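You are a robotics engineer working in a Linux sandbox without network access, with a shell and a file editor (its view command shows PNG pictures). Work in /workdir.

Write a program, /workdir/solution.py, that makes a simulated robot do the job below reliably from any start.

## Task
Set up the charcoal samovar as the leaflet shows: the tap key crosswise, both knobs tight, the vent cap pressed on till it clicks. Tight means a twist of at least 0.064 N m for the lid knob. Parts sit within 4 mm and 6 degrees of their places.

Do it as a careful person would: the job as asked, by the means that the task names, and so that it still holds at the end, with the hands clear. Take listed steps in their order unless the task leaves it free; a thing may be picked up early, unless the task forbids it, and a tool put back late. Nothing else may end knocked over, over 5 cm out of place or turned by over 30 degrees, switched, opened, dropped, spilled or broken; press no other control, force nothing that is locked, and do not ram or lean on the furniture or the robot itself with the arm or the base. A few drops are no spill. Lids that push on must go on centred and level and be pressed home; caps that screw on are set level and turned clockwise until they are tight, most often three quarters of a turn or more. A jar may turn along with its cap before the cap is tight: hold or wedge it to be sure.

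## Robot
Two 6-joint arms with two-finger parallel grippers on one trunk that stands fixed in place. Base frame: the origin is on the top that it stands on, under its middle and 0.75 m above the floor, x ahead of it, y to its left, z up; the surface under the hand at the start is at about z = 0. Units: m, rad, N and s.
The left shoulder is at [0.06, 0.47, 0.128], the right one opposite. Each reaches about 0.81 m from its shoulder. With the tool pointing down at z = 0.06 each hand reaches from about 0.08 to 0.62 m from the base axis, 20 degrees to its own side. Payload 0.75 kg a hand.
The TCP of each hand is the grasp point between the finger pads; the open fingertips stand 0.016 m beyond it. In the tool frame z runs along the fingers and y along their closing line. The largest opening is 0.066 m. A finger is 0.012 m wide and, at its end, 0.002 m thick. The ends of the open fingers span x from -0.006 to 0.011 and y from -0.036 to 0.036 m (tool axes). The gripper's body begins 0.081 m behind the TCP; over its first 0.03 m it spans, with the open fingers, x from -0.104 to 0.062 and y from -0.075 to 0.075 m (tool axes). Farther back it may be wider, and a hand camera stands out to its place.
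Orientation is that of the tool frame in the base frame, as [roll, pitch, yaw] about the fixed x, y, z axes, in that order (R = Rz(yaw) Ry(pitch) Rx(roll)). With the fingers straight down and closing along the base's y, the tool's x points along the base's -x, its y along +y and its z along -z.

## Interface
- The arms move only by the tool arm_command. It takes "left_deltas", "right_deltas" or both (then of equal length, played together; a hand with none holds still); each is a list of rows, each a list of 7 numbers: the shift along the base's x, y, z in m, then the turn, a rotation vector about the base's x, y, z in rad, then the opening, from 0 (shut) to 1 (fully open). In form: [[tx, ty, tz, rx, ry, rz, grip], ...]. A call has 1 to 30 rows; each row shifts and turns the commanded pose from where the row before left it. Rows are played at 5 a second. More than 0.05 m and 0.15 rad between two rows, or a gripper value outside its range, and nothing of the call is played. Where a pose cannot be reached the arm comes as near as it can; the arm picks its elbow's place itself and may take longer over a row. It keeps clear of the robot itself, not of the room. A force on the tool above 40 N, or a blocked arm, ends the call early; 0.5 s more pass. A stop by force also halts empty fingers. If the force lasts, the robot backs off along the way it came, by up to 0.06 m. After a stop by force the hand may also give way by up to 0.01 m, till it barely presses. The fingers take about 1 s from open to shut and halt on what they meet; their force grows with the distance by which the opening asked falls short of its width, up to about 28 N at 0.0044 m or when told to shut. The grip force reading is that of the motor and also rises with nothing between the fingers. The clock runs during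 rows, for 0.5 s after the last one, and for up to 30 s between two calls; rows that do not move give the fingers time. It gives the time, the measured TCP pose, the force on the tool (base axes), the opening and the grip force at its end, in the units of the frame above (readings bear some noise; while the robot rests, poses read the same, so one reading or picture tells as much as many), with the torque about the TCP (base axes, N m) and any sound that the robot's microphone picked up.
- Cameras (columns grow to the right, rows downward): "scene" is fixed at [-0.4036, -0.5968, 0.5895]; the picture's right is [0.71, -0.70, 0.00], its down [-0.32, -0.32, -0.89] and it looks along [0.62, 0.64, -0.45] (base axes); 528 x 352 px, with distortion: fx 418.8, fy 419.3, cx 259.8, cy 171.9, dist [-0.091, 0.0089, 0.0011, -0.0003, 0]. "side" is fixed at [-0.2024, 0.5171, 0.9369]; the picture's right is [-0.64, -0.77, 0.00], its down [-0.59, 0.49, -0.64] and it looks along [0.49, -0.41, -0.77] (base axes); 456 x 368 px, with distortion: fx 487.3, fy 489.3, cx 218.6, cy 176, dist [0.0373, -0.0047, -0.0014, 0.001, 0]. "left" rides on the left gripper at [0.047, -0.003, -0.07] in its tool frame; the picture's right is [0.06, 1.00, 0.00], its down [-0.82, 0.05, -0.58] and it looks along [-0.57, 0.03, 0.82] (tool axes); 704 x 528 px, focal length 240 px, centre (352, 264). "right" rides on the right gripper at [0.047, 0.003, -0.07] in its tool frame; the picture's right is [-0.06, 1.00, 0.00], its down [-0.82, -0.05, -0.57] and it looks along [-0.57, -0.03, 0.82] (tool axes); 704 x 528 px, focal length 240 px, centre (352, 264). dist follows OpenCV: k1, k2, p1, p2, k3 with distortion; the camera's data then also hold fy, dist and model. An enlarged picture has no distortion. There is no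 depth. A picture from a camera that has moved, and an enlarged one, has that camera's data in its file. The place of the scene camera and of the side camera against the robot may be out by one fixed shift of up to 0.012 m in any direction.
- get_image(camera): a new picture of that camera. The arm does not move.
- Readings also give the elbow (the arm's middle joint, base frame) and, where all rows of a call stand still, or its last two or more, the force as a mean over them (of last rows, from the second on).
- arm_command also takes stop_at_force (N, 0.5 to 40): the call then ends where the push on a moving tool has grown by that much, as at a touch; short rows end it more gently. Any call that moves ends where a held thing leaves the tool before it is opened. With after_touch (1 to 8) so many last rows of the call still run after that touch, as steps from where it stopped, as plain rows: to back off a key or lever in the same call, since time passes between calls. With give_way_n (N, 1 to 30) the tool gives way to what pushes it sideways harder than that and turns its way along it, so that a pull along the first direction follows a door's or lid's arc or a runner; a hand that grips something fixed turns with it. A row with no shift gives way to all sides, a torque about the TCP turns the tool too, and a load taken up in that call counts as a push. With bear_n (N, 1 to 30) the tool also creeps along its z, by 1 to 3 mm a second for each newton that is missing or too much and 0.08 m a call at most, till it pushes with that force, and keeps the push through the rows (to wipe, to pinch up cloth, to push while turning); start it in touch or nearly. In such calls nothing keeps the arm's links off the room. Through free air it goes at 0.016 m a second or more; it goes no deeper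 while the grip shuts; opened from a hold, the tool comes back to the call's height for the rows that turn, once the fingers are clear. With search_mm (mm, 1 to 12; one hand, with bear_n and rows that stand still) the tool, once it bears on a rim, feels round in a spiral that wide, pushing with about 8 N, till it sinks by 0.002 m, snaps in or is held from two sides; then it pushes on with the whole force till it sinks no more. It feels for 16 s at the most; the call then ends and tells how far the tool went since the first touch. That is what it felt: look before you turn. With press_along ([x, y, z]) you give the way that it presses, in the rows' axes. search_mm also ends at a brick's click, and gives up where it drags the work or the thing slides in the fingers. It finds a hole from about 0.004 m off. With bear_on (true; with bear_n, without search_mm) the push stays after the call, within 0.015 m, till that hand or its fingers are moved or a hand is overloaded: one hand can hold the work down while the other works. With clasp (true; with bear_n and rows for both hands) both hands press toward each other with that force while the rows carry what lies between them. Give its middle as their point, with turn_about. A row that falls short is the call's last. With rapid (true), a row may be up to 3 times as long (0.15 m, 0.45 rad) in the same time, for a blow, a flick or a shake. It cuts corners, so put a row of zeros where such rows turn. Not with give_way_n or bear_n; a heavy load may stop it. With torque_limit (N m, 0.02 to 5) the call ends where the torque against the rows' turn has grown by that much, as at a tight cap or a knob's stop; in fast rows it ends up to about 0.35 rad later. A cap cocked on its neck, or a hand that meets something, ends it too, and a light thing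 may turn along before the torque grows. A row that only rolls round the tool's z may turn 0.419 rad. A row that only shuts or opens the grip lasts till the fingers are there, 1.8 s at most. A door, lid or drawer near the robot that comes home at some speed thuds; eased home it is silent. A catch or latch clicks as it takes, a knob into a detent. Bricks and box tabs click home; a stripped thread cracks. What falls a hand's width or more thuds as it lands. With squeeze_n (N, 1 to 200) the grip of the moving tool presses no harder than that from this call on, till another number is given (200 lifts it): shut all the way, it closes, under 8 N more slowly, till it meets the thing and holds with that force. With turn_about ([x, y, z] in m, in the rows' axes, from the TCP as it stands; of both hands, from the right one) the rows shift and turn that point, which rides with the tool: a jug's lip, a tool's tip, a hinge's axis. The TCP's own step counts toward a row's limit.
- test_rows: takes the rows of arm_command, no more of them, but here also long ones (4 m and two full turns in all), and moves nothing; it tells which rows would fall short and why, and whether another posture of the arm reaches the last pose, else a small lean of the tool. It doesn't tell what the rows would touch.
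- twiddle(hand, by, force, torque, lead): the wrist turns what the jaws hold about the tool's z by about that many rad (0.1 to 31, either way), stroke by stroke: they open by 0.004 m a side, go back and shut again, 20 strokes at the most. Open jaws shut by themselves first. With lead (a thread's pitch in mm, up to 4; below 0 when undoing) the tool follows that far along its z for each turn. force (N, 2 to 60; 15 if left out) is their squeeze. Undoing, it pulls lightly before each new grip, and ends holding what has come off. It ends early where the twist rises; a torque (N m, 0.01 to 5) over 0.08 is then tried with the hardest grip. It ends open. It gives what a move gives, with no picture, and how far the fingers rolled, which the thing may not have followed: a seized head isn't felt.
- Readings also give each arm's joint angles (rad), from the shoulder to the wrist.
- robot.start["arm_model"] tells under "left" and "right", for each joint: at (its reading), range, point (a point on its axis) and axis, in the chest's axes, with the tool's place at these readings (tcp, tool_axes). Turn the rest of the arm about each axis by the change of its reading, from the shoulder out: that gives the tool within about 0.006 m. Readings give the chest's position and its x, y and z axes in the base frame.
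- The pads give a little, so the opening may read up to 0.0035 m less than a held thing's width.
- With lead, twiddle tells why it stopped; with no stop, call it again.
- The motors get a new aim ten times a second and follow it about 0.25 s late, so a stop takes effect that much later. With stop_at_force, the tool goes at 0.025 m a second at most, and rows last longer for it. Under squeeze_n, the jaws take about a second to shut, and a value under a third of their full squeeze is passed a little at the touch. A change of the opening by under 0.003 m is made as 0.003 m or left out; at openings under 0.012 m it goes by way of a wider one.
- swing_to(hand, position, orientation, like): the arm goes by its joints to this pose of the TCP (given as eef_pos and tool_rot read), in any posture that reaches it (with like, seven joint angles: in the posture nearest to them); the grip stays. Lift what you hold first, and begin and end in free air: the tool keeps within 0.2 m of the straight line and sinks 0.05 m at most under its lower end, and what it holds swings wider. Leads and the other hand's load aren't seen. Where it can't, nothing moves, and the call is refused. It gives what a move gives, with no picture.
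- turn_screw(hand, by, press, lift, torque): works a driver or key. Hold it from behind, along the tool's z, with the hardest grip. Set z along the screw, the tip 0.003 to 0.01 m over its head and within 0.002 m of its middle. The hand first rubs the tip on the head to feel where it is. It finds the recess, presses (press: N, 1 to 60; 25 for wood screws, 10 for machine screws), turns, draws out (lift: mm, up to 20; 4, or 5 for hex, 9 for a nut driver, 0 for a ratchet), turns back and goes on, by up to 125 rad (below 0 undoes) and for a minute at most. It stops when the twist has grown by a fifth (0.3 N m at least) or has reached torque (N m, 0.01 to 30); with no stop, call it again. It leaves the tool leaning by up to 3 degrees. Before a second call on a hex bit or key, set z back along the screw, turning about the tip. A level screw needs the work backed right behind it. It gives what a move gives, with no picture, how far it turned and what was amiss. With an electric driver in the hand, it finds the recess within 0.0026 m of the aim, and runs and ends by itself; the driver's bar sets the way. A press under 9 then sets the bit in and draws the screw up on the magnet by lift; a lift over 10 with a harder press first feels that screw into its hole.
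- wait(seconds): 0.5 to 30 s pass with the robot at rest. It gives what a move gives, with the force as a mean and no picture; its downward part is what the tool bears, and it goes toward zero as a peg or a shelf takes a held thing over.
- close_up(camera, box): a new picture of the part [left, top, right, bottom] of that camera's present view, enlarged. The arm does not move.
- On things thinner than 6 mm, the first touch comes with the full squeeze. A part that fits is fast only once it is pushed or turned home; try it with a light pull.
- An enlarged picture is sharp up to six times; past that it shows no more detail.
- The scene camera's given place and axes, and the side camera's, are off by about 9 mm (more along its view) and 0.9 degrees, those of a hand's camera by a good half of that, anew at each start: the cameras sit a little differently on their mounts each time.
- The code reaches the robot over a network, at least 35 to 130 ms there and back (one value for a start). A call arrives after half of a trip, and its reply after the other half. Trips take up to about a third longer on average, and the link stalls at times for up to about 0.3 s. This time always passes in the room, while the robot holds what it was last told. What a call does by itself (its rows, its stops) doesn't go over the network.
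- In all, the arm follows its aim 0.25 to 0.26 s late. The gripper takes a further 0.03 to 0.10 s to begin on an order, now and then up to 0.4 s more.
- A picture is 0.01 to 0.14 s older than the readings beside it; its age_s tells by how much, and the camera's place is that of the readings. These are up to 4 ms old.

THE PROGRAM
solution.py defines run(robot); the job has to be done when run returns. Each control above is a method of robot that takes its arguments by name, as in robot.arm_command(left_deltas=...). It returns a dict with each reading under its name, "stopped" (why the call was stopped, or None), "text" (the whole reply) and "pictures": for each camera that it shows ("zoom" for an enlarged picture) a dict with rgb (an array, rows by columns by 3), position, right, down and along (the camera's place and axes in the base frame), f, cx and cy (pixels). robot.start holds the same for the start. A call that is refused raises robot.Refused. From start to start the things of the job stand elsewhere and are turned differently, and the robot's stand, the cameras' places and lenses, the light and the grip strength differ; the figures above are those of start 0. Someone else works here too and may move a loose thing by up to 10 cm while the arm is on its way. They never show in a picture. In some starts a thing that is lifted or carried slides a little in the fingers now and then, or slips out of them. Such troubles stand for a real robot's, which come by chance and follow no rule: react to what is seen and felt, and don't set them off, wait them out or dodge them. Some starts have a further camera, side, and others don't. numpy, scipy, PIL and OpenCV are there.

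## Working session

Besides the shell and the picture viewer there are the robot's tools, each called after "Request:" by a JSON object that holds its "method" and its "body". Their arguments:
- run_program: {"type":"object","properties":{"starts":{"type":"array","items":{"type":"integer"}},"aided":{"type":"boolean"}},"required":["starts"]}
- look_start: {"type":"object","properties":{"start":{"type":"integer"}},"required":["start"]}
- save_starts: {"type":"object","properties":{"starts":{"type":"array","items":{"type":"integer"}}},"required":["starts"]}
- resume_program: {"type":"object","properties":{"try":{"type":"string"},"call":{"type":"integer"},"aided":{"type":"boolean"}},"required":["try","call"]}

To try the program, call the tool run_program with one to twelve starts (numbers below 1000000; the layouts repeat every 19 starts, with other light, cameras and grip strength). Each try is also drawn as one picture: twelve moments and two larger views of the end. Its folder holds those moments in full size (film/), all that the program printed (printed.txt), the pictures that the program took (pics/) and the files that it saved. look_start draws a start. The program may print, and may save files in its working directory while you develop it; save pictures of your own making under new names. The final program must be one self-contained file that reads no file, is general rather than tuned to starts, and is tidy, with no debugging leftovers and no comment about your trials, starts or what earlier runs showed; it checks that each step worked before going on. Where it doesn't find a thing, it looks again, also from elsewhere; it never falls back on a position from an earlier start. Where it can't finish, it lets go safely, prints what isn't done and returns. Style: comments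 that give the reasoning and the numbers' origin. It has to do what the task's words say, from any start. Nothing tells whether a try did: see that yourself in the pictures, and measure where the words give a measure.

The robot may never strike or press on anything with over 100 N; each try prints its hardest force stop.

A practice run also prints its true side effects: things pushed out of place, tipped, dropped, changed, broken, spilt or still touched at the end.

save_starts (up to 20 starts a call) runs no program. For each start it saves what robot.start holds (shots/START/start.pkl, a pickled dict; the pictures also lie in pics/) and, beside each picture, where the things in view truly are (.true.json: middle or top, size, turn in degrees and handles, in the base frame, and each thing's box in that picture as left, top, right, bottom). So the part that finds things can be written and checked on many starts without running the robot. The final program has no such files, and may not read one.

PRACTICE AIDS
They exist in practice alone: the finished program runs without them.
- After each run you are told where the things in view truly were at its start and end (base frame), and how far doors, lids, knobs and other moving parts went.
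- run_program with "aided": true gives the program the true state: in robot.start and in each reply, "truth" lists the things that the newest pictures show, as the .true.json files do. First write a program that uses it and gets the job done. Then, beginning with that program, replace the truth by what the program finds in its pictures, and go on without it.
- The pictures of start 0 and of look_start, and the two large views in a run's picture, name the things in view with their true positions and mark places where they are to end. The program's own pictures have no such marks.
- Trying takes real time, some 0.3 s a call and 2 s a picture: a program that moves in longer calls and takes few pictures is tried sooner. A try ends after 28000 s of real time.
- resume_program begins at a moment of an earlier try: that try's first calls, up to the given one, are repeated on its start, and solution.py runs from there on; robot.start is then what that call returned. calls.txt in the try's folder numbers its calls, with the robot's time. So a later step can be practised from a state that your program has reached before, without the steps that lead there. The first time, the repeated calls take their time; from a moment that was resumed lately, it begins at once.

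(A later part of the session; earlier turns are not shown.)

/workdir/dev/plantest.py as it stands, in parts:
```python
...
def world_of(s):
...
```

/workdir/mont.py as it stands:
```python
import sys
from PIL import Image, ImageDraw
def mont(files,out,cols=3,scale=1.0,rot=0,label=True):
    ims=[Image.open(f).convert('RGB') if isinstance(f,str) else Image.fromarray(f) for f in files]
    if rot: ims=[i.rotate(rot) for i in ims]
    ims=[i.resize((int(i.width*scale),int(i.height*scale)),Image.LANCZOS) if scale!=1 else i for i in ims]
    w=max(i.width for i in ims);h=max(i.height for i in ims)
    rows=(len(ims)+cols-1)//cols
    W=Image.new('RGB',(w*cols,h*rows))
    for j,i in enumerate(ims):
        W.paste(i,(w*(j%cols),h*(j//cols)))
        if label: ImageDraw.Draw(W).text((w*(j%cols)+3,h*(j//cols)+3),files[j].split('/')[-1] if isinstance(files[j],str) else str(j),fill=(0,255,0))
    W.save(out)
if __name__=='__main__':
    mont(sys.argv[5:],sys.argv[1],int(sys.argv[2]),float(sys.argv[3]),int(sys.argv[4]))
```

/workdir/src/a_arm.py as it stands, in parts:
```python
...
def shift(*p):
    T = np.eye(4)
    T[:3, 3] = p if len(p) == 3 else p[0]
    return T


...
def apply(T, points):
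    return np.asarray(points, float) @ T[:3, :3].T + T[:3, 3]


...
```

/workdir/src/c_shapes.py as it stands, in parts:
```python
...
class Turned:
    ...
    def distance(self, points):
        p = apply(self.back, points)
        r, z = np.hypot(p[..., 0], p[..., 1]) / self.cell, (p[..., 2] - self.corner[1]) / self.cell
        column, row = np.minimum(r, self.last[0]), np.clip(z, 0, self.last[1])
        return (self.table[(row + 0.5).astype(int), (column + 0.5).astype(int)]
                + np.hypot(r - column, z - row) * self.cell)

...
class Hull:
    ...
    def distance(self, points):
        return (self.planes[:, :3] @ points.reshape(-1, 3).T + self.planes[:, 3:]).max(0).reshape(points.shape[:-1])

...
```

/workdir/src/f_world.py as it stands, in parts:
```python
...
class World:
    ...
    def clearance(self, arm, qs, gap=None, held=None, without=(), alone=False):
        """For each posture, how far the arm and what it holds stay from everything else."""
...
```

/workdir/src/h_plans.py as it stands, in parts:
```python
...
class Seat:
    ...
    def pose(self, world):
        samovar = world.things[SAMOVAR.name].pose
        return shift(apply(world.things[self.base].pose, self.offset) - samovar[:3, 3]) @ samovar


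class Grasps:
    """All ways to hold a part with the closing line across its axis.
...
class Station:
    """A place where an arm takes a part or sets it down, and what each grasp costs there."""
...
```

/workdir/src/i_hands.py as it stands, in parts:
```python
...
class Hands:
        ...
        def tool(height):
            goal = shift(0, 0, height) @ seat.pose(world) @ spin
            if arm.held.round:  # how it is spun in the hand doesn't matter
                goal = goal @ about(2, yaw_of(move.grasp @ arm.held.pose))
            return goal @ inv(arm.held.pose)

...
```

```bash
cd /workdir; export OMP_NUM_THREADS=1; tail -1 /tmp/p1.txt; cat > /tmp/t4.py <<'E'
import sys; sys.path.insert(0,'/workdir/dev')
from plantest import *
for s,name in ((15,'knob0'),(8,'tap key'),(9,'vent cap'),(17,'vent cap')):
    w,S=world_of(s); L=S@shift(0,0,.179)
    print(s,{n:np.round(t.middle*1e3) for n,t in w.things.items()})
    if name!='tap key': w.things['tap key']=KEY.at(S@shift(-SOCKET,0,.093)); w.things['ring lid']=LID.at(L)
    if name=='vent cap': w.things['knob0']=KNOB.at(L@shift(0,STUD,.011),'knob0'); w.things['knob1']=KNOB.at(L@shift(0,-STUD,.011),'knob1')
    cap=w.things[name]; print(name,'axis',cap.pose[:3,2]*100); G=Grasps(cap)
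    for arm in w.arms:
        st=Station(w,arm,G,cap.pose,.035); out={}
        ok=np.flatnonzero(np.isfinite(st.rough)); 
        ws=G.widths[ok]
        r=np.array([w.clearance(arm,st.qs[k,ok],ws.min()+.008,alone=True) for k in range(3)]) if len(ok) else np.zeros((3,1))
        k=np.argsort(-r.min(0))[:4]
        print(arm.name,len(ok),'best rooms',r[:,k].T*1e4,[np.round((cap.pose@G.poses[ok[i]])[:3,2]*100) for i in k] if len(ok) else '')
E
python3 /tmp/t4.py
```

```text
 17 ap key l0/1.5 0s; ng lid l10/3.3 1s; knob0 l105/6.0 6s; knob1 r40/2.8 5s; nt cap l0/2.6 2s; crown l10/4.1 1s; teapot r50/4.1 1s; ot lid l35/2.9 1s; 15 {'samovar': array([310.,  25., 131.]), 'board': array([275.,  25.,   4.]), 'key stand': array([180., 150.,  21.]), 'tap key': array([180., 176.,  52.]), 'ring lid': array([296., 316.,  22.]), 'knob0': array([ 54., -30.,  12.]), 'knob1': array([ 200., -129.,   21.]), 'vent cap': array([ 236., -111.,   16.]), 'crown': array([127., 257.,  27.]), 'teapot': array([ 385., -191.,   46.]), 'teapot lid': array([ 209., -226.,   24.]), 'leaflet': array([540., 325., 135.])}
knob0 axis [-88.  39.  26.]
left 1699 best rooms [[-53. -20.  64.]
 [-57. -23.  61.]
 [-57.  -7.  62.]
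 [-57. -15.  62.]] [array([-20.,  37., -91.]), array([-31.,  14., -94.]), array([-46.,  20., -87.]), array([-39.,  17., -91.])]
right 1204 best rooms [[-46.  -2. 116.]
 [-46.  -2. 116.]
 [-46. -10.  89.]
 [-52.   2. 122.]] [array([-35.,  43., -83.]), array([-35.,  43., -83.]), array([-27.,  40., -87.]), array([-23.,  63., -74.])]
8 {'samovar': array([310., -25., 131.]), 'board': array([275., -25.,   4.]), 'key stand': array([180., 100.,  21.]), 'tap key': array([  70., -195.,    7.]), 'ring lid': array([351., 254.,  22.]), 'knob0': array([ 129., -170.,   21.]), 'knob1': array([ 245., -203.,   21.]), 'vent cap': array([ 130., -135.,   16.]), 'crown': array([178., 279.,  27.]), 'teapot': array([ 394., -286.,   46.]), 'teapot lid': array([ 243., -299.,   24.]), 'leaflet': array([547., 228., 135.])}
tap key axis [-56.  80. -22.]
left 136 best rooms [[ -80.  -82.  -82.]
 [ -79.  -82.  -83.]
 [ -77.  -81.  -83.]
 [-127. -143. -134.]] [array([ 27., -38., -88.]), array([ 27., -38., -88.]), array([ 27., -38., -88.]), array([ 27., -38., -88.])]
right 207 best rooms [[-15.  43. 196.]
 [-15.  43. 240.]
 [-18. -17.  11.]
 [-21.  37.  69.]] [array([ 13., -18., -97.]), array([ 13., -18., -97.]), array([ 35., -50., -79.]), array([ 18., -25., -95.])]
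9 {'samovar': array([310.,  25., 131.]), 'board': array([275.,  25.,   4.]), 'key stand': array([180., 150.,  21.]), 'tap key': array([196., 184.,  52.]), 'ring lid': array([344., 329.,  22.]), 'knob0': array([127., 165.,  21.]), 'knob1': array([  94., -106.,   13.]), 'vent cap': array([112., -15.,  11.]), 'crown': array([112., 300.,  29.]), 'teapot': array([ 366., -190.,   46.]), 'teapot lid': array([ 129., -249.,   24.]), 'leaflet': array([540., 325., 135.])}
vent cap axis [  0.   0. 100.]
left 1927 best rooms [[-20.  47. 212.]
 [-22.  47. 118.]
 [-28.  -9.  29.]
 [-28.  31. 203.]] [array([-14.,  40., -91.]), array([-11.,  32., -94.]), array([ -8.,  24., -97.]), array([-14.,  40., -91.])]
right 2036 best rooms [[-20.  37. 230.]
 [-20.  35. 180.]
 [-20.  47. 212.]
 [-20.  15.  72.]] [array([ -3.,  42., -91.]), array([-36.,  53., -77.]), array([-14.,  40., -91.]), array([-14.,  40., -91.])]
17 {'samovar': array([360.,  75., 131.]), 'board': array([325.,  75.,   4.]), 'key stand': array([230., 200.,  21.]), 'tap key': array([262., 224.,  52.]), 'ring lid': array([392., 387.,  22.]), 'knob0': array([279., -64.,  21.]), 'knob1': array([ 294., -114.,   21.]), 'vent cap': array([158.,  40.,  11.]), 'crown': array([219., 326.,  27.]), 'teapot': array([ 320., -209.,   46.]), 'teapot lid': array([ 186., -195.,   24.]), 'leaflet': array([593., 372., 135.])}
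vent cap axis [  0.   0. 100.]
left 2110 best rooms [[ 41.  47.  95.]
 [ 41.  47. 136.]
 [ 41.  47.  61.]
 [ 41.  47. 169.]] [array([ 31., -13., -94.]), array([ 39., -17., -91.]), array([ 42.,  -6., -91.]), array([   8.,   -3., -100.])]
right 1755 best rooms [[ 41.  47. 200.]
 [ 41.  47. 169.]
 [ 41.  47.  93.]
 [ 41.  46. 225.]] [array([ 24., -10., -97.]), array([   8.,   -3., -100.]), array([   0.,    0., -100.]), array([ 16.,  -7., -98.])]
```

```bash
cd /workdir; export OMP_NUM_THREADS=1; cat > /tmp/t5.py <<'E'
import sys; sys.path.insert(0,'/workdir/dev')
from plantest import *
for s,name in ((15,'knob0'),(8,'tap key'),(9,'vent cap')):
    w,S=world_of(s); L=S@shift(0,0,.179)
    if name!='tap key': w.things['tap key']=KEY.at(S@shift(-SOCKET,0,.093)); w.things['ring lid']=LID.at(L)
    cap=w.things[name]; G=Grasps(cap); arm=w.arms[1]
    st=Station(w,arm,G,cap.pose,.035); ok=np.flatnonzero(np.isfinite(st.rough)); 
    r=np.array([np.array([w.clearance(arm,st.qs[k,i],G.widths[i]+.008,alone=True)[0] for k in range(3)]).min() for i in ok])
    for i in ok[np.argsort(-r)[:3]]:
        T=arm.tool(st.qs[0,i]); gap=G.widths[i]+.008
        F=apply(T,np.vstack([w.FINGER_POINTS[0]+[0,gap/2,0],w.FINGER_POINTS[1]-[0,gap/2,0]])); P=apply(T,w.PALM_POINTS)
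        print(s,G.widths[i],'z',T[:3,2]*100,'y',T[:3,1]*100,'floor %.1f'%(F[:,2].min()*1e3),{t.name:(round(t.distance(F).min()*1e3,1),round(t.distance(P).min()*1e3)) for t in [*w.things.values(),TRUNK] if min(t.distance(F).min(),t.distance(P).min())<.025})
E
python3 /tmp/t5.py | sed 's/np.float64//g'; ls shots/15/pics; python3 mont.py v/a.png 2 1.4 0 shots/15/pics/*scene.png shots/8/pics/*scene.png shots/15/pics/*right.png shots/9/pics/*right.png
```

```text
15 0.025 z [-35.  43. -83.] y [45. 86. 25.] floor 3.6 {'knob0': ((4.1), 60), 'knob1': ((60.0), 23), 'trunk': ((5.4), 29)}
15 0.025 z [-35.  43. -83.] y [-45. -86. -25.] floor 3.6 {'knob0': ((4.1), 60), 'trunk': ((5.4), 16)}
15 0.025 z [-27.  40. -87.] y [45. 86. 25.] floor 3.9 {'knob0': ((4.2), 60), 'trunk': ((5.4), 23)}
8 0.036000000000000004 z [  -2.    3. -100.] y [-82. -57.   0.] floor 3.8 {'board': ((17.8), 60), 'tap key': ((4.0), 60), 'knob0': ((11.8), 59)}
8 0.036000000000000004 z [  -2.    3. -100.] y [82. 57.  0.] floor 3.8 {'board': ((17.7), 60), 'tap key': ((4.0), 60), 'knob0': ((12.2), 59)}
8 0.036000000000000004 z [   3.   -4. -100.] y [82. 57.  0.] floor 3.7 {'board': ((18.9), 60), 'tap key': ((4.0), 60), 'knob0': ((11.9), 59)}
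9 0.0169 z [ -3.  42. -91.] y [100.   7.   0.] floor 4.7 {'board': ((-2.0), 46), 'vent cap': ((4.1), 60), 'trunk': ((35.3), 16)}
9 0.0169 z [-36.  53. -77.] y [-83. -56.   0.] floor 3.8 {'samovar': ((30.3), 7), 'board': ((-2.0), 30), 'tap key': ((50.5), 12), 'knob1': ((20.2), 35), 'vent cap': ((4.1), 60)}
9 0.0169 z [-14.  40. -91.] y [95. 33. -0.] floor 4.7 {'samovar': ((27.3), 18), 'board': ((-2.0), 46), 'tap key': ((51.3), 23), 'vent cap': ((4.1), 60)}
000_left.json
000_left.png
000_left.true.json
000_right.json
000_right.png
000_right.true.json
000_scene.json
000_scene.png
000_scene.true.json
000_side.json
000_side.png
000_side.true.json
```

View /workdir/v/a.png

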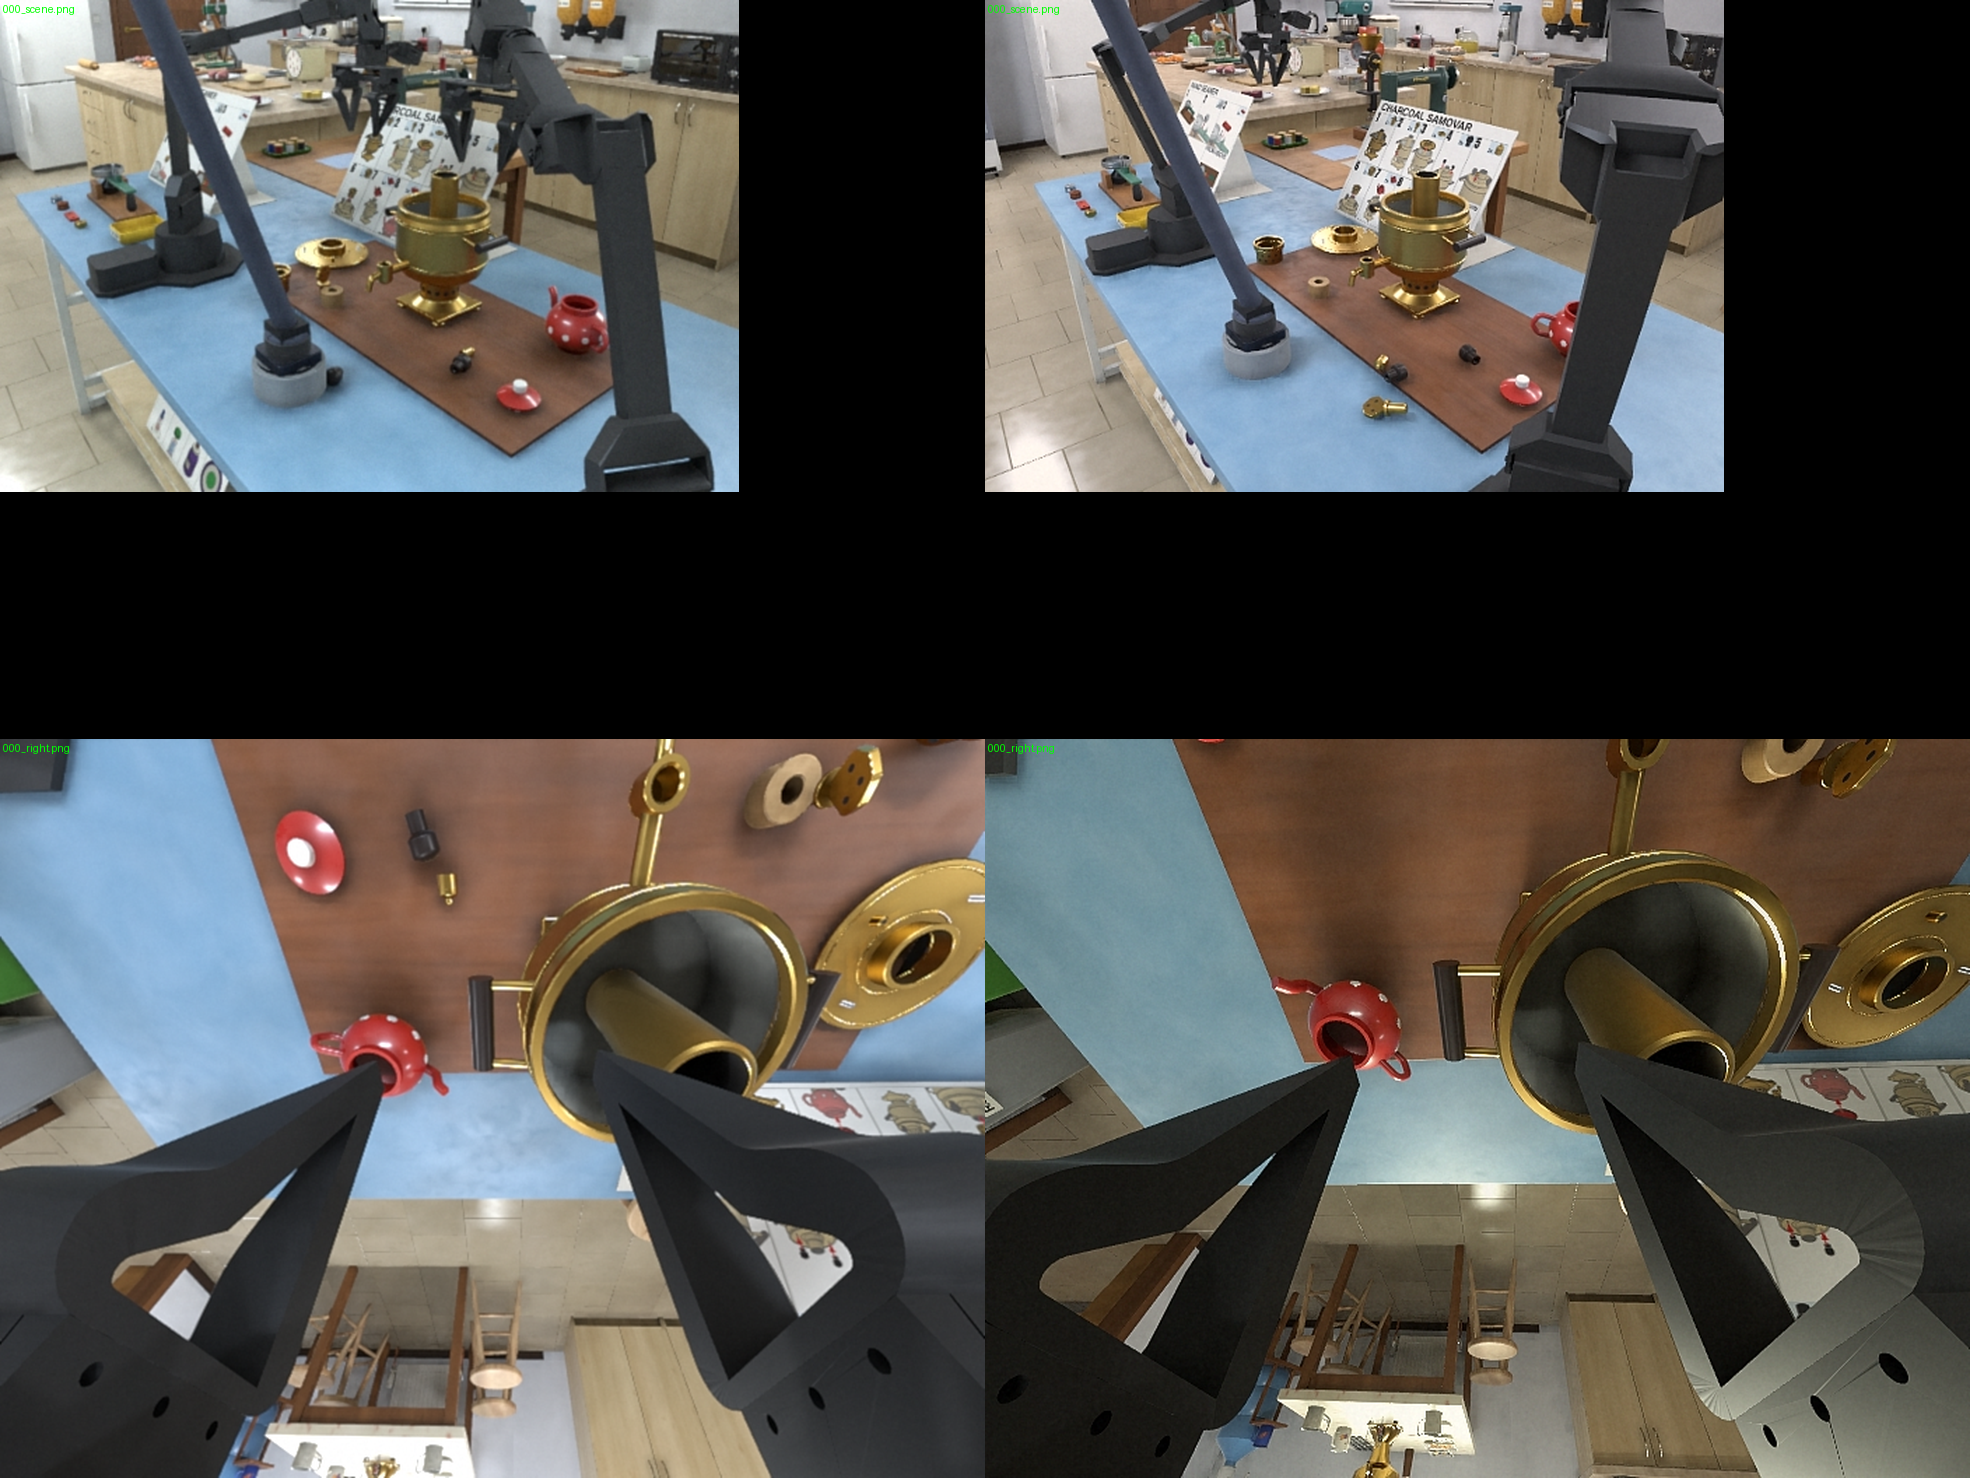

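```bash
cd /workdir; wc -l src/*.py; cat solution.py; cat dev/devlib.py; cat dev/plantest.py
```

```text
   202 src/a_arm.py
   155 src/b_motion.py
   193 src/c_shapes.py
    72 src/d_parts.py
   386 src/e_vision.py
   116 src/f_world.py
   229 src/g_eyes.py
   189 src/h_plans.py
   241 src/i_hands.py
   175 src/j_job.py
  1958 total
import sys; sys.path.insert(0,'/workdir/dev')
from devlib import *
def run(robot):
    TRACE[0]=1
    b,w,_=restore(robot,'/workdir/runs/035_start1/s1.state'); j=Job(b,w); j.steps=j.steps[:3]; j.work(1)
import glob
for _f in sorted(glob.glob('/workdir/src/*.py')): exec(compile(open(_f).read(),_f,'exec'))
np.set_printoptions(precision=2,suppress=True,linewidth=200)
import pickle,os,sys,time
def save_views(views,path):
    pickle.dump([dict(arm=v.arm.name,rgb=v.rgb,focal=v.focal,centre=v.centre,q=v.q,post=[(a.name,q,g) for a,q,g in v.postures],errors={a.name:a.errors for a,_,_ in v.postures}) for v in views],open(path,'wb'))
def load_views(path,s=0):
    st=pickle.load(open(f'/workdir/shots/{s%19}/start.pkl','rb')); A={n:Arm(n,st) for n in('left','right')}; out=[]
    for d in pickle.load(open(path,'rb')):
        for n in A: A[n].errors=d['errors'][n]
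        v=View.__new__(View); v.arm=A[d['arm']]; v.rgb,v.focal,v.centre,v.q=d['rgb'],d['focal'],d['centre'],d['q']; v.postures=[(A[n],q,g) for n,q,g in d['post']]
        v.smooth=cv2.GaussianBlur(v.rgb,(0,0),.8); v.place(); out.append(v)
    return list(A.values()),out
def truth(s):
    import json
    T={}
    for f in glob.glob(f'/workdir/shots/{s%19}/pics/*.true.json'):
        d=json.load(open(f))
        for t in (d if isinstance(d,list) else d['things']): T[(t['name'],tuple(t['centre']))]=t
    return list(T.values())
def recast(arms,views):
    for arm in arms:
        grey=np.log(np.median([v.smooth[400:460,150:200] for v in views if v.arm is arm],(0,1,2))+8); arm.cast=grey-grey.mean()
NAMES={'samovar':'charcoal samovar','tap key':'tap key','ring lid':'ring lid','knob':'lid knob','vent cap':'steam vent cap','crown':'samovar crown','teapot':'small teapot','teapot lid':'small teapot lid'}
def versus(t,T,off=0):
    n=NAMES[t.name.replace('left ','').replace('right ','').replace('second ','').replace('first ','')]; sk=t.skin(.003); c=apply(t.pose,(sk.min(0)+sk.max(0))/2)-off
    b=min([x for x in T if x['name']==n],key=lambda x:np.linalg.norm(x['centre']-c)); return (c-b['centre'])*1e3,round(tilt_of(t.pose)/DEG),b['tilt'],round(wrap(yaw_of(t.pose)-(b['yaw']+90)*DEG)/DEG)
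PARTS=dict(lid=LID,crown=CROWN,pot=POT,potlid=POT_LID,key=KEY,knob1=KNOB,knob2=KNOB,cap=CAP,samovar=SAMOVAR,board=BOARD)
PROTO={t.name:t for t in (SAMOVAR,BOARD,STAND,KEY,LID,KNOB,CAP,CROWN,POT,POT_LID)}
def proto(n): return PROTO['knob' if 'knob' in n else n]
def log(*a): print(*[np.round(x,1) if isinstance(x,np.ndarray) else round(float(x),2) if isinstance(x,(float,np.floating)) else x for x in a],flush=True)
TRACE=[0]
def trace(*a):
    if TRACE[0]: log(*a)
_K=[0]
def keep(views,things):
    _K[0]+=1; save_views(views,f'k{_K[0]}.pkl'); pickle.dump(([(t.name,t.pose) for t in things],[v.pose for v in views]),open(f'k{_K[0]}t.pkl','wb'))
class Counting:
    def __init__(s,robot,start=None,n=0): s._r=robot; s.start=start or robot.start; s.n=n; s.Refused=robot.Refused
    def __getattr__(s,k):
        f=getattr(s._r,k)
        def g(**a):
            r=f(**a); s.n+=1
            if k not in('close_up','get_image','test_rows'):
                if 'out of reach' in r['text']: print('   #',s.n,[l for l in r['text'].split('\n') if 'out of reach' in l])
                t=' | '.join(l for l in r.get('text','').split('chest axes')[-1].split('\n')[1:] if 'so far' not in l)
                if t and 'twist' not in t and 'torque' not in t: print('   #',s.n,k,t[:160].replace('\n',' | '),flush=True)
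            return r
        return g
def joined(l): return [('knob' if s.radius>.016 else 'vent cap',s.at[:3,3]) for s in l.solids[4:]] if l else []
def save(b,w,tag,**extra):
    pickle.dump(dict(n=b.robot.n,start={k:v for k,v in b.robot.start.items() if k!='pictures'},floor=w.floor,things={n:t.pose for n,t in w.things.items() if n!='leaflet'},solids={n:w.things[n].solids for n in ('ring lid','samovar') if n in w.things},
      leaflet=np.vstack(w.things['leaflet'].solids[0].ends) if 'leaflet' in w.things else None,extra=extra,
      arms=[{**{k:getattr(a,k) for k in('errors','cast','q','gap','aim','slack','opening','sure')},'held':a.held and (a.held.name,a.held.pose)} for a in b.arms]),open(tag+'.state','wb')); print('saved',tag,'at call',b.robot.n,'t',b.reply['time_s'],flush=True)
def restore(robot,path):
    d=pickle.load(open(path,'rb')); b=Body(Counting(robot,d['start'],d['n']) if robot else type('R',(),dict(start=d['start']))); w=World(b.arms); w.floor=d['floor']
    for a,x in zip(b.arms,d['arms']):
        for k,v in x.items(): setattr(a,k,v)
        if a.held: a.held=proto(a.held[0]).at(a.held[1],a.held[0])
    w.things={n:proto(n).at(p,n) for n,p in d['things'].items()}
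    for n,o in d.get('joined',[]): l=w.things['ring lid']; w.things['ring lid']=l.joined(PROTO[n].at(l.pose@shift(o)))
    for n,so in d.get('solids',{}).items(): t=w.things[n]; w.things[n]=Thing(n,so,t.colour,t.tilts/DEG,t.grips,t.symmetry).at(t.pose)
    if d['leaflet'] is not None: w.things['leaflet']=Thing('leaflet',[Hull(d['leaflet']/MM)])
    return b,w,d['extra']
def pic_views(run,nums,arms,gap=.066):
    """views rebuilt from a run's pictures (other arm taken as parked)"""
    import json
    from PIL import Image
    out=[]
    for n in nums:
        f=glob.glob(f'{run}/pics/{n:03d}_*.png')[0]; d=json.load(open(f[:-3]+'json')); d=d.get('camera',d) if isinstance(d.get('camera'),dict) else d
        p=dict(d,rgb=np.array(Image.open(f).convert('RGB'))); C=np.eye(4); C[:3]=np.transpose([p[k] for k in("right","down","along","position")])
        name=[x for x in('left','right') if x in os.path.basename(f) or x==d.get('of') or x==d.get('camera') or x in str(d.get('name',''))]
        best=None
        for a in arms:
            if name and a.name not in name: continue
            z=copy.copy(a); z.errors=np.zeros(17); z.low=z.low-.19; z.high=z.high+.06; q=z.solve(C@inv(Arm.CAMERA[a.name]))
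            if np.isfinite(q).all() and (best is None or np.linalg.norm(a.shoulder-C[:3,3])<np.linalg.norm(best[0].shoulder-C[:3,3])): best=(a,q)
        a,q=best; o=arms[a is arms[0]]; a.q=q; a.gap=gap; o.q=Eyes.REST*o.mirror; out.append(View(a,o,p))
    return out
def pic_numbers(run,kind): return sorted(int(os.path.basename(f)[:3]) for k in kind for f in glob.glob(f'{run}/pics/*_{k}.png') if not os.path.basename(f).startswith('000'))
import sys; sys.path.insert(0,'/workdir/dev')
from draw import *
np.set_printoptions(precision=0)
def world_of(s):
    st=pickle.load(open(f'/workdir/shots/{s}/start.pkl','rb')); arms=[Arm(n,st) for n in('left','right')]; w=World(arms); T=truth(s); k=0
    for a in arms: a.q=Eyes.REST*a.mirror
    c=[t for t in T if t['name']=='charcoal samovar'][0]['centre']; S=shift(c[0]+.041,c[1],.008)
    for t in (SAMOVAR.at(S),BOARD.at(S@shift(-.035,0,0)),STAND.at(S@shift(-.035,0,0))): w.things[t.name]=t
    for P in (KEY,LID,KNOB,CAP,CROWN,POT,POT_LID):
        for i,t in enumerate([t for t in T if t['name']==NAMES[P.name]]):
            R=about(2,(t['yaw']+90)*DEG)@about(1,t['tilt']*DEG) if t['tilt']>60 or P.round else about(2,(t['yaw']+90)*DEG)
            sk=P.skin(.003); p=shift(t['centre'])@R@shift(-(sk.min(0)+sk.max(0))/2); n=P.name+(str(i) if P is KNOB else '')
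            z=apply(p,sk); low=min(z[:,2].min(),w.things['board'].distance(z).min()); w.things[n]=P.at(shift(0,0,-low)@p,n)
    l=[t for t in T if 'leaflet' in t['name']][0]['centre']; x,y=l[0]*1e3,l[1]*1e3
    w.things['leaflet']=Thing('leaflet',[Hull([(x+dx,y+dy,z) for dy in(-215,215) for dx,z in((-97,0),(97,0),(30,270),(97,270))])])
    return w,S
if __name__=='__main__':
  for s in map(int,sys.argv[1:]):
    print('\n',s,end=' '); w,S=world_of(s); L=S@shift(0,0,.179)
    for n,g,rise,lean in (('tap key',S@shift(-SOCKET,0,.094),.035,180),('ring lid',L,.058,60),('knob0',L@shift(0,STUD,.011),.022,180),('knob1',L@shift(0,-STUD,.011),.022,180),('vent cap',L@shift(-VENT,0,.011),.02,180),('crown',S@shift(0,0,.2077),.038,60),('teapot',S@shift(0,0,.2397),.018,60),('teapot lid',S@shift(0,0,.308),.018,60)):
        if n not in w.things: continue
        o=[]; t0=time.time()
        try:
          for k in range(3):
            m,final=plan(w,w.things[n],g,rise); w.things[n]=w.things[n].at(m.goal)
            o.append(f"{m.arm.name[0]}{np.arccos(-m.grasp[2,2])/DEG:.0f}/{m.cost:.1f}"+('' if final else f' at {m.goal[:2,3]*1e3}'))
            if final: break
        except Trouble as e: o.append('NONE'); w.things[n]=w.things[n].at(g)
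        print(n[-6:],'>'.join(o),'%.0fs'%(time.time()-t0),end='; ',flush=True)
```

```bash
cd /workdir; cat src/a_arm.py src/b_motion.py
```

```text
import contextlib
import copy
import itertools

import cv2
import numpy as np
from scipy.optimize import least_squares
from scipy.spatial import ConvexHull
from scipy.spatial.transform import Rotation

MM = 1e-3
DEG = np.pi / 180
UP = np.array([0.0, 0.0, 1.0])
DOWN = np.diag([-1.0, 1.0, -1.0, 1.0])  # fingers straight down, closing along y
FULL_GAP = 0.066


class Trouble(Exception):
    """A step went wrong in a way that a fresh look and another try may mend."""


# ---------------------------------------------------------------- poses (4 x 4 matrices)

def shift(*p):
    T = np.eye(4)
    T[:3, 3] = p if len(p) == 3 else p[0]
    return T


def turn(vector):
    T = np.eye(4)
    T[:3, :3] = Rotation.from_rotvec(vector).as_matrix()
    return T


def about(axis, angle):
    """The turn about the x, y or z axis (0, 1, 2); many angles give many poses."""
    angle = np.asarray(angle, float)
    T = np.zeros(angle.shape + (4, 4))
    i, j = (axis + 1) % 3, (axis + 2) % 3
    T[..., axis, axis] = T[..., 3, 3] = 1
    T[..., i, i] = T[..., j, j] = np.cos(angle)
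    T[..., j, i], T[..., i, j] = np.sin(angle), -np.sin(angle)
    return T


def inv(T):
    return np.linalg.inv(T)


def apply(T, points):
    return np.asarray(points, float) @ T[:3, :3].T + T[:3, 3]


def unit(v):
    return v / np.maximum(np.linalg.norm(v, axis=-1, keepdims=True), 1e-12)


def wrap(angle):
    return (angle + np.pi) % (2 * np.pi) - np.pi


def between(A, B):
    """The shift and the rotation vector that take pose A to pose B, in base axes."""
    rotation = Rotation.from_matrix(B[..., :3, :3] @ np.swapaxes(A[..., :3, :3], -1, -2))
    return np.concatenate([B[..., :3, 3] - A[..., :3, 3], rotation.as_rotvec()], -1)


def moved(T, step):
    """The converse of between."""
    return shift(T[:3, 3] + step[:3]) @ turn(step[3:]) @ shift(-T[:3, 3]) @ T


def aligning(a, b):
    """The shortest turn that takes direction a to direction b."""
    axis = np.cross(a, b)
    if np.linalg.norm(axis) < 1e-9:
        axis = np.cross(a, [0.6, 0.8, 0.01])
    return turn(unit(axis) * np.arccos(np.clip(unit(a) @ unit(b), -1, 1)))


def levelled(T, pivot):
    """The pose set upright, about a point given in its own frame."""
    return shift(apply(T, pivot)) @ about(2, yaw_of(T)) @ shift(-pivot)


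def tilt_of(T):
    return np.arccos(np.clip(T[2, 2], -1, 1))


def yaw_of(T):
    return np.arctan2(T[1, 0] - T[0, 1], T[0, 0] + T[1, 1])


# ---------------------------------------------------------------- one arm

class Arm:
    """Kinematics of one arm, as its motors read (nominal) and as it truly stands (tool)."""

    STIFFNESS = np.array([43, 265, 227, 10, 37, 13])  # N m/rad
    # The hand cameras' stated places in the tool frame, with more digits than the data sheet's.
    CAMERA = {"left": shift(0.0473, -0.0028, -0.0700) @ turn([-0.4908, -0.4618, 1.4599]),
              "right": shift(0.0473, 0.0030, -0.0704) @ turn([-0.4695, -0.4983, 1.5747])}

    def __init__(self, name, start):
        self.name = name
        model = start["arm_model"][name]
        joints = [0, 1, 3, 4, 5, 6]  # the third of the seven listed joints is rigid
        point, at = np.array(model["point"]), np.array(model["at"])
        # One arm is the other's mirror image: its waist and both rolls count the other way.
        mirror = np.sign(model["axis"][0][2])
        self.signs = np.array([mirror, 1, 1, mirror, 1, mirror])
        self.mirror = np.where([1, 0, 0, 1, 0, 1], np.sign(point[1][1]), 1)
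        self.shoulder = point[1] + start["chest position"]
        upper = point[3] - point[1]
        self.upper = np.linalg.norm(upper)
        self.crank = np.arctan2(upper @ np.cross(model["axis"][1], UP), upper[2]) - at[1]
        self.fore = np.linalg.norm(point[5] - point[3])
        self.hand = np.linalg.norm(model["tcp"] - point[5])
        # Stay off the stops, and off the straight elbow and wrist, where a pose no longer
        # tells the joints where to go.
        self.low, self.high = (np.array(model["range"])[joints] + [0.09, -0.09]).T
        self.low[2], self.low[4] = self.crank + 0.2, 0.2
        self.errors = np.zeros(17)
        self.cast = np.zeros(3)    # of its camera's colours
        self.read(start)
        self.aim = self.q.copy()   # the joint angles that the motors are told
        self.sure = False          # whether that is known exactly
        self.slack = np.zeros(6)   # where each aim lies in its friction band, -1 to 1
        self.opening = 1.0
        self.held = None

    def chain(self, q):
        """Frames of the elbow, the wrist and the tool for one or many sets of joint angles."""
        q = np.moveaxis(np.asarray(q), -1, 0)
        elbow = (shift(self.shoulder) @ about(2, q[0]) @ about(1, q[1] + self.crank)
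                 @ shift(0, 0, self.upper))
        wrist = elbow @ about(1, q[2] - self.crank) @ shift(0, 0, self.fore) @ about(2, q[3])
        return elbow, wrist, wrist @ about(1, q[4]) @ about(2, q[5]) @ shift(0, 0, self.hand)

    def nominal(self, q):
        return self.chain(q)[2]

    def base(self, errors):
        return (shift(self.shoulder + errors[12:15]) @ turn([*errors[15:17], 0])
                @ shift(-self.shoulder))

    def tool(self, q=None, errors=None):
        """The true tool pose. errors: 6 joint zeros, 6 of the camera's mount, 5 of the base."""
        errors = self.errors if errors is None else errors
        return self.base(errors) @ self.nominal((self.q if q is None else q) + errors[:6])

    def mount(self, errors=None):
        errors = self.errors if errors is None else errors
        return moved(self.CAMERA[self.name], errors[6:12])

    def solve(self, T, spare=0):
        """Joint angles for one or many true tool poses; NaN where a joint is more than spare out of its range."""
        T = inv(self.base(self.errors)) @ T
        x, y, z = np.moveaxis(T[..., :3, 3] - self.hand * T[..., :3, 2] - self.shoulder, -1, 0)
        waist, out = np.arctan2(y, x), np.hypot(x, y)
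        cosine = (out ** 2 + z ** 2 - self.upper ** 2 - self.fore ** 2) / (2 * self.upper * self.fore)
        bend = np.arccos(np.clip(cosine, -1, 1))
        lean = np.arctan2(out, z) - np.arctan2(self.fore * np.sin(bend),
                                               self.upper + self.fore * np.cos(bend))
        M = about(1, -lean - bend) @ about(2, -waist) @ T
        q = np.stack([waist, lean - self.crank, bend + self.crank,
                      np.arctan2(M[..., 1, 2], M[..., 0, 2]), np.arccos(np.clip(M[..., 2, 2], -1, 1)),
                      np.arctan2(M[..., 2, 1], -M[..., 2, 0])], -1) - self.errors[:6]
        return np.where(((q >= self.low - spare) & (q <= self.high + spare)).all(-1, keepdims=True), q, np.nan)

    def strain(self, q):
        """A cost for postures that leave a joint too little travel for corrections."""
        return 4 * np.maximum(0, 0.25 - np.minimum(q - self.low, self.high - q)).sum(-1)

    def band(self, q):
        """Half the width of the band in which each joint's friction holds it against its motor (rad).

        It was measured by moving the joints to and fro. The shoulder's grows with its load.
        """
        reach = np.linalg.norm((apply(self.nominal(q), [0, 0, -0.12]) - self.shoulder)[:2])
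        return np.array([2.5, 37 * reach, 7, 4, 4.5, 4]) * 1e-3

    def lead(self, q, way):
        """The aims that bring the joints to q when they move this way. Shoulder and elbow sag by a band."""
        return q + self.band(q) * (np.sign(way) - [0, 1.15, 1.15, 0, 0, 0])

    def jacobian(self, q, tail=np.eye(4)):
        return between(self.nominal(q) @ tail, self.nominal(q + 1e-5 * np.eye(6)) @ tail).T / 1e-5

    def refined(self, q, pose, tail=np.eye(4)):
        """Joint readings come in steps of 1.5 mrad; a reported pose is finer and mends them."""
        weight = np.array([1 / 0.15e-3] * 3 + [1 / 0.4e-3] * 3)
        J = self.jacobian(q, tail) * weight[:, None]
        miss = between(self.nominal(q) @ tail, pose) * weight
        return q + np.linalg.solve(J.T @ J + np.eye(6) / 1e-3 ** 2, J.T @ miss)

    def read(self, reply):
        pose = shift(reply[self.name + "_eef_pos"])
        pose[:3, :3] = Rotation.from_euler("xyz", reply[self.name + "_tool_rot"]).as_matrix()
        self.q = self.refined(np.delete(reply[self.name + "_joint angles"], 2) * self.signs, pose)
        self.gap = reply[self.name + "_finger_gap"]


# ---------------------------------------------------------------- moving the arms

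class Body:
    """Sends motions to the robot and keeps track of what its motors were told."""

    def __init__(self, robot):
        self.robot = robot
        self.arms = [Arm(name, robot.start) for name in ("left", "right")]
        self.reply = robot.start
        self.clicked = False

    def other(self, arm):
        return self.arms[arm is self.arms[0]]

    def call(self, control, **arguments):
        self.reply = getattr(self.robot, control)(**arguments)
        for arm in self.arms:
            arm.read(self.reply)
        self.clicked |= any(sound in self.reply["text"].partition("heard:")[2] for sound in ("snap", "click"))
        return self.reply

    def sync(self, arm):
        """Rows only add to a commanded pose that is never reported. Set it outright (in free air)."""
        T = arm.nominal(arm.aim)
        with contextlib.suppress(self.robot.Refused):
            self.call("swing_to", hand=arm.name, position=T[:3, 3].tolist(),
                      orientation=Rotation.from_matrix(T[:3, :3]).as_euler("xyz").tolist(),
                      like=np.insert(arm.aim * arm.signs, 2, 0).tolist())
            arm.sure = True

    def play(self, arm, aims, rest=0, test=False, **options):
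        """Play one row for each set of joint aims, then rest for so many rows. Tells what stopped it, if anything."""
        aims = np.vstack([arm.aim, *aims, *[aims[-1]] * rest])
        poses = arm.nominal(aims)
        rows = np.c_[between(poses[:-1], poses[1:]), np.full(len(aims) - 1, arm.opening)]
        for first in range(0, len(rows), 30):
            deltas = {arm.name + "_deltas": rows[first:first + 30].tolist()}
            if test and "fall short" in (verdict := self.robot.test_rows(**deltas)["text"]):
                return verdict
            reply = self.call("arm_command", **deltas, **options)
            arm.aim = aims[min(first + 30, len(rows))]
            # Sag and friction leave a joint up to 0.1 rad off its aim.
            astray = "out of reach" in reply["text"] or abs(arm.q - arm.aim).max() > 0.2
            if reply["stopped"] or astray:
                arm.aim, arm.slack, arm.sure = arm.q.copy(), np.zeros(6), False
                return reply["stopped"] or "it fell short"
        return None

    def insist(self, arm, aims, rest=2, **options):
        stopped = self.play(arm, aims, rest, **options)
        if stopped:
            raise Trouble(f"the {arm.name} arm was stopped: {stopped}")

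    def follow(self, arm, path):
        """Go straight, in joint space, from corner to corner of the path, at 0.15 m/s or 0.65 rad/s."""
        if not arm.sure:
            self.sync(arm)
        aims = []
        for a, b in zip([arm.q, *path], path):
            poses = arm.nominal(np.linspace(a, b, 31))
            steps = np.linalg.norm(between(poses[:-1], poses[1:]).reshape(-1, 2, 3), axis=2)
            clock = np.r_[0, np.cumsum((steps / [0.03, 0.13]).max(1).clip(abs(b - a).max() / 30 / 0.15 + 1e-9))]
            shares = np.interp(np.linspace(0, clock[-1], int(clock[-1]) + 2), clock, np.linspace(0, 1, 31))
            # The first row takes up the friction. With the last, repeated, it lets the arm catch up at a corner.
            aims += [arm.lead(a + share * (b - a), b - a) for share in [*shares, 1]]
        self.insist(arm, aims, rest=1, test=True)
        arm.slack = np.sign(b - a)

    def step(self, arm, step, rows):
        """Move the joints by this much. One that turns back first has its friction band to cross."""
        before, band = arm.q, arm.band(arm.q)
        cross = 0.85 * np.where(step != 0, np.sign(step) - arm.slack, 0) * band
        self.insist(arm, arm.aim + cross + np.linspace(0, 1, rows + 1)[1:, None] * step)
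        went = arm.q - before
        arm.slack = np.where(abs(went) > 1.5e-3, np.sign(went), (arm.slack + (cross + step - went) / band).clip(-1, 1))

    def nudge(self, arm, goal, tip, slop, lax=np.zeros(3)):
        """A small step that brings the tip (a pose in the tool frame) nearer to where the goal puts it.

        Every joint that moves adds its own scatter, so only those move that are worth it, and
        none if all is as good as the slop (sideways, in height, in angle) asks. Tells if any did.
        Scatter along the direction lax counts little.
        """
        weight = 1 / np.repeat(slop, (2, 1, 3))
        miss = between(arm.tool() @ tip, goal @ tip) * weight
        J, band = arm.jacobian(arm.q + arm.errors[:6], tip) * weight[:, None], arm.band(arm.q)
        harm = np.vstack([J[:3] - 0.8 * np.outer(lax, lax) @ J[:3], J[3:]])

        def cost(step):
            # A joint's aim comes in steps of 1.5 mrad, and its band is known to about a seventh.
            scatter = (step != 0) * (1.2e-3 + 0.15 * abs(np.sign(step) - arm.slack) * band + 0.04 * abs(step))
            return ((miss - J @ step) ** 2).sum() + ((harm * scatter) ** 2).sum()

        damping = np.diag(0.1 ** -2 + 0.07 ** 2 * (harm ** 2).sum(0))
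        steps = [np.linalg.solve((J * some).T @ (J * some) + damping, (J * some).T @ miss)
                 for some in itertools.product((0, 1), repeat=6)]
        step = min(steps, key=cost)
        if cost(step) > cost(steps[0]) - 1:
            return False
        self.step(arm, step, 1 + int(abs(step).max() / 0.015))
        return True

    def settle(self, arm, goal, tip=np.eye(4), within=0.4 * MM):
        """Come to rest at the goal: first in angle, since turning upsets the place, then in place."""
        for slop in ((3 * MM, 3 * MM, 0.4 * DEG), (within, 2 * within, 0.4 * DEG)):
            for _ in range(7):
                if not self.nudge(arm, goal, tip, slop):
                    break

    def glide(self, arm, goal, tip=np.eye(4), stride=0.012, last=2 * MM):
        """Go straight to the tool pose goal in ever shorter steps. Tells if it got there."""
        first = arm.tool() @ tip
        way = between(first, goal @ tip)
        scale = np.array([1, 1, 1, 0.1, 0.1, 0.1])  # a turn counts as its arc at 0.1 m
        length = np.linalg.norm(way * scale)
        done, stalls = 0.0, 0
        while done < length - 0.7 * last:
            if not stalls:
                easy = arm.aim
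            ahead = min(length, done + (2 * MM if stalls else np.clip(0.5 * (length - done), last, stride)))
            pose = moved(first, way * ahead / length) @ inv(tip)
            q = arm.solve(pose, spare=0.05)
            if not np.isfinite(q).all():
                return False
            if ahead - done > 4 * MM:
                self.step(arm, np.where(abs(q - arm.q) > 2e-3, q - arm.q, 0), 1 + int((ahead - done) / (6 * MM)))
            else:
                self.nudge(arm, pose, tip, (0.4 * MM, 0.4 * MM, 0.3 * DEG), way[:3] / length)
            now = (between(first, arm.tool() @ tip) * scale) @ (way * scale) / length
            trace('   glide', ahead * 1e3, now * 1e3, between(pose @ tip, arm.tool() @ tip) * 1e3, arm.slack)
            stalls = stalls + 1 if now - done < 0.25 * (ahead - done) else 0
            done = now
            if stalls == 4:
                self.insist(arm, [easy])  # don't go on leaning on what is in the way
                return False
        return True

    def roll(self, arm, angle, pace, **options):
        """Turn only the last joint, to this angle, by pace (rad) a row. Tells what stopped it, if anything."""
        aims = np.tile(arm.aim, (int(abs(angle - arm.aim[5]) / pace) + 2, 1))
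        aims[:, 5] = np.linspace(arm.aim[5], angle, len(aims))
        arm.slack[5] = np.sign(angle - arm.aim[5])
        return self.play(arm, aims[1:], rest=1, **options)

    def bear(self, arm, force):
        """Push down by this much more (N): the joints are springs, so each aim moves by its share of the load."""
        self.insist(arm, [arm.aim - force * arm.jacobian(arm.q)[2] / arm.STIFFNESS])

    def grip(self, arm, gap):
        """Open to this gap, or shut (0); the gap that came of it."""
        arm.opening = float(min(gap / FULL_GAP, 1))
        self.call("arm_command", **{arm.name + "_deltas": [[0.0] * 6 + [arm.opening]] * 3}, squeeze_n=28)
        return arm.gap
```

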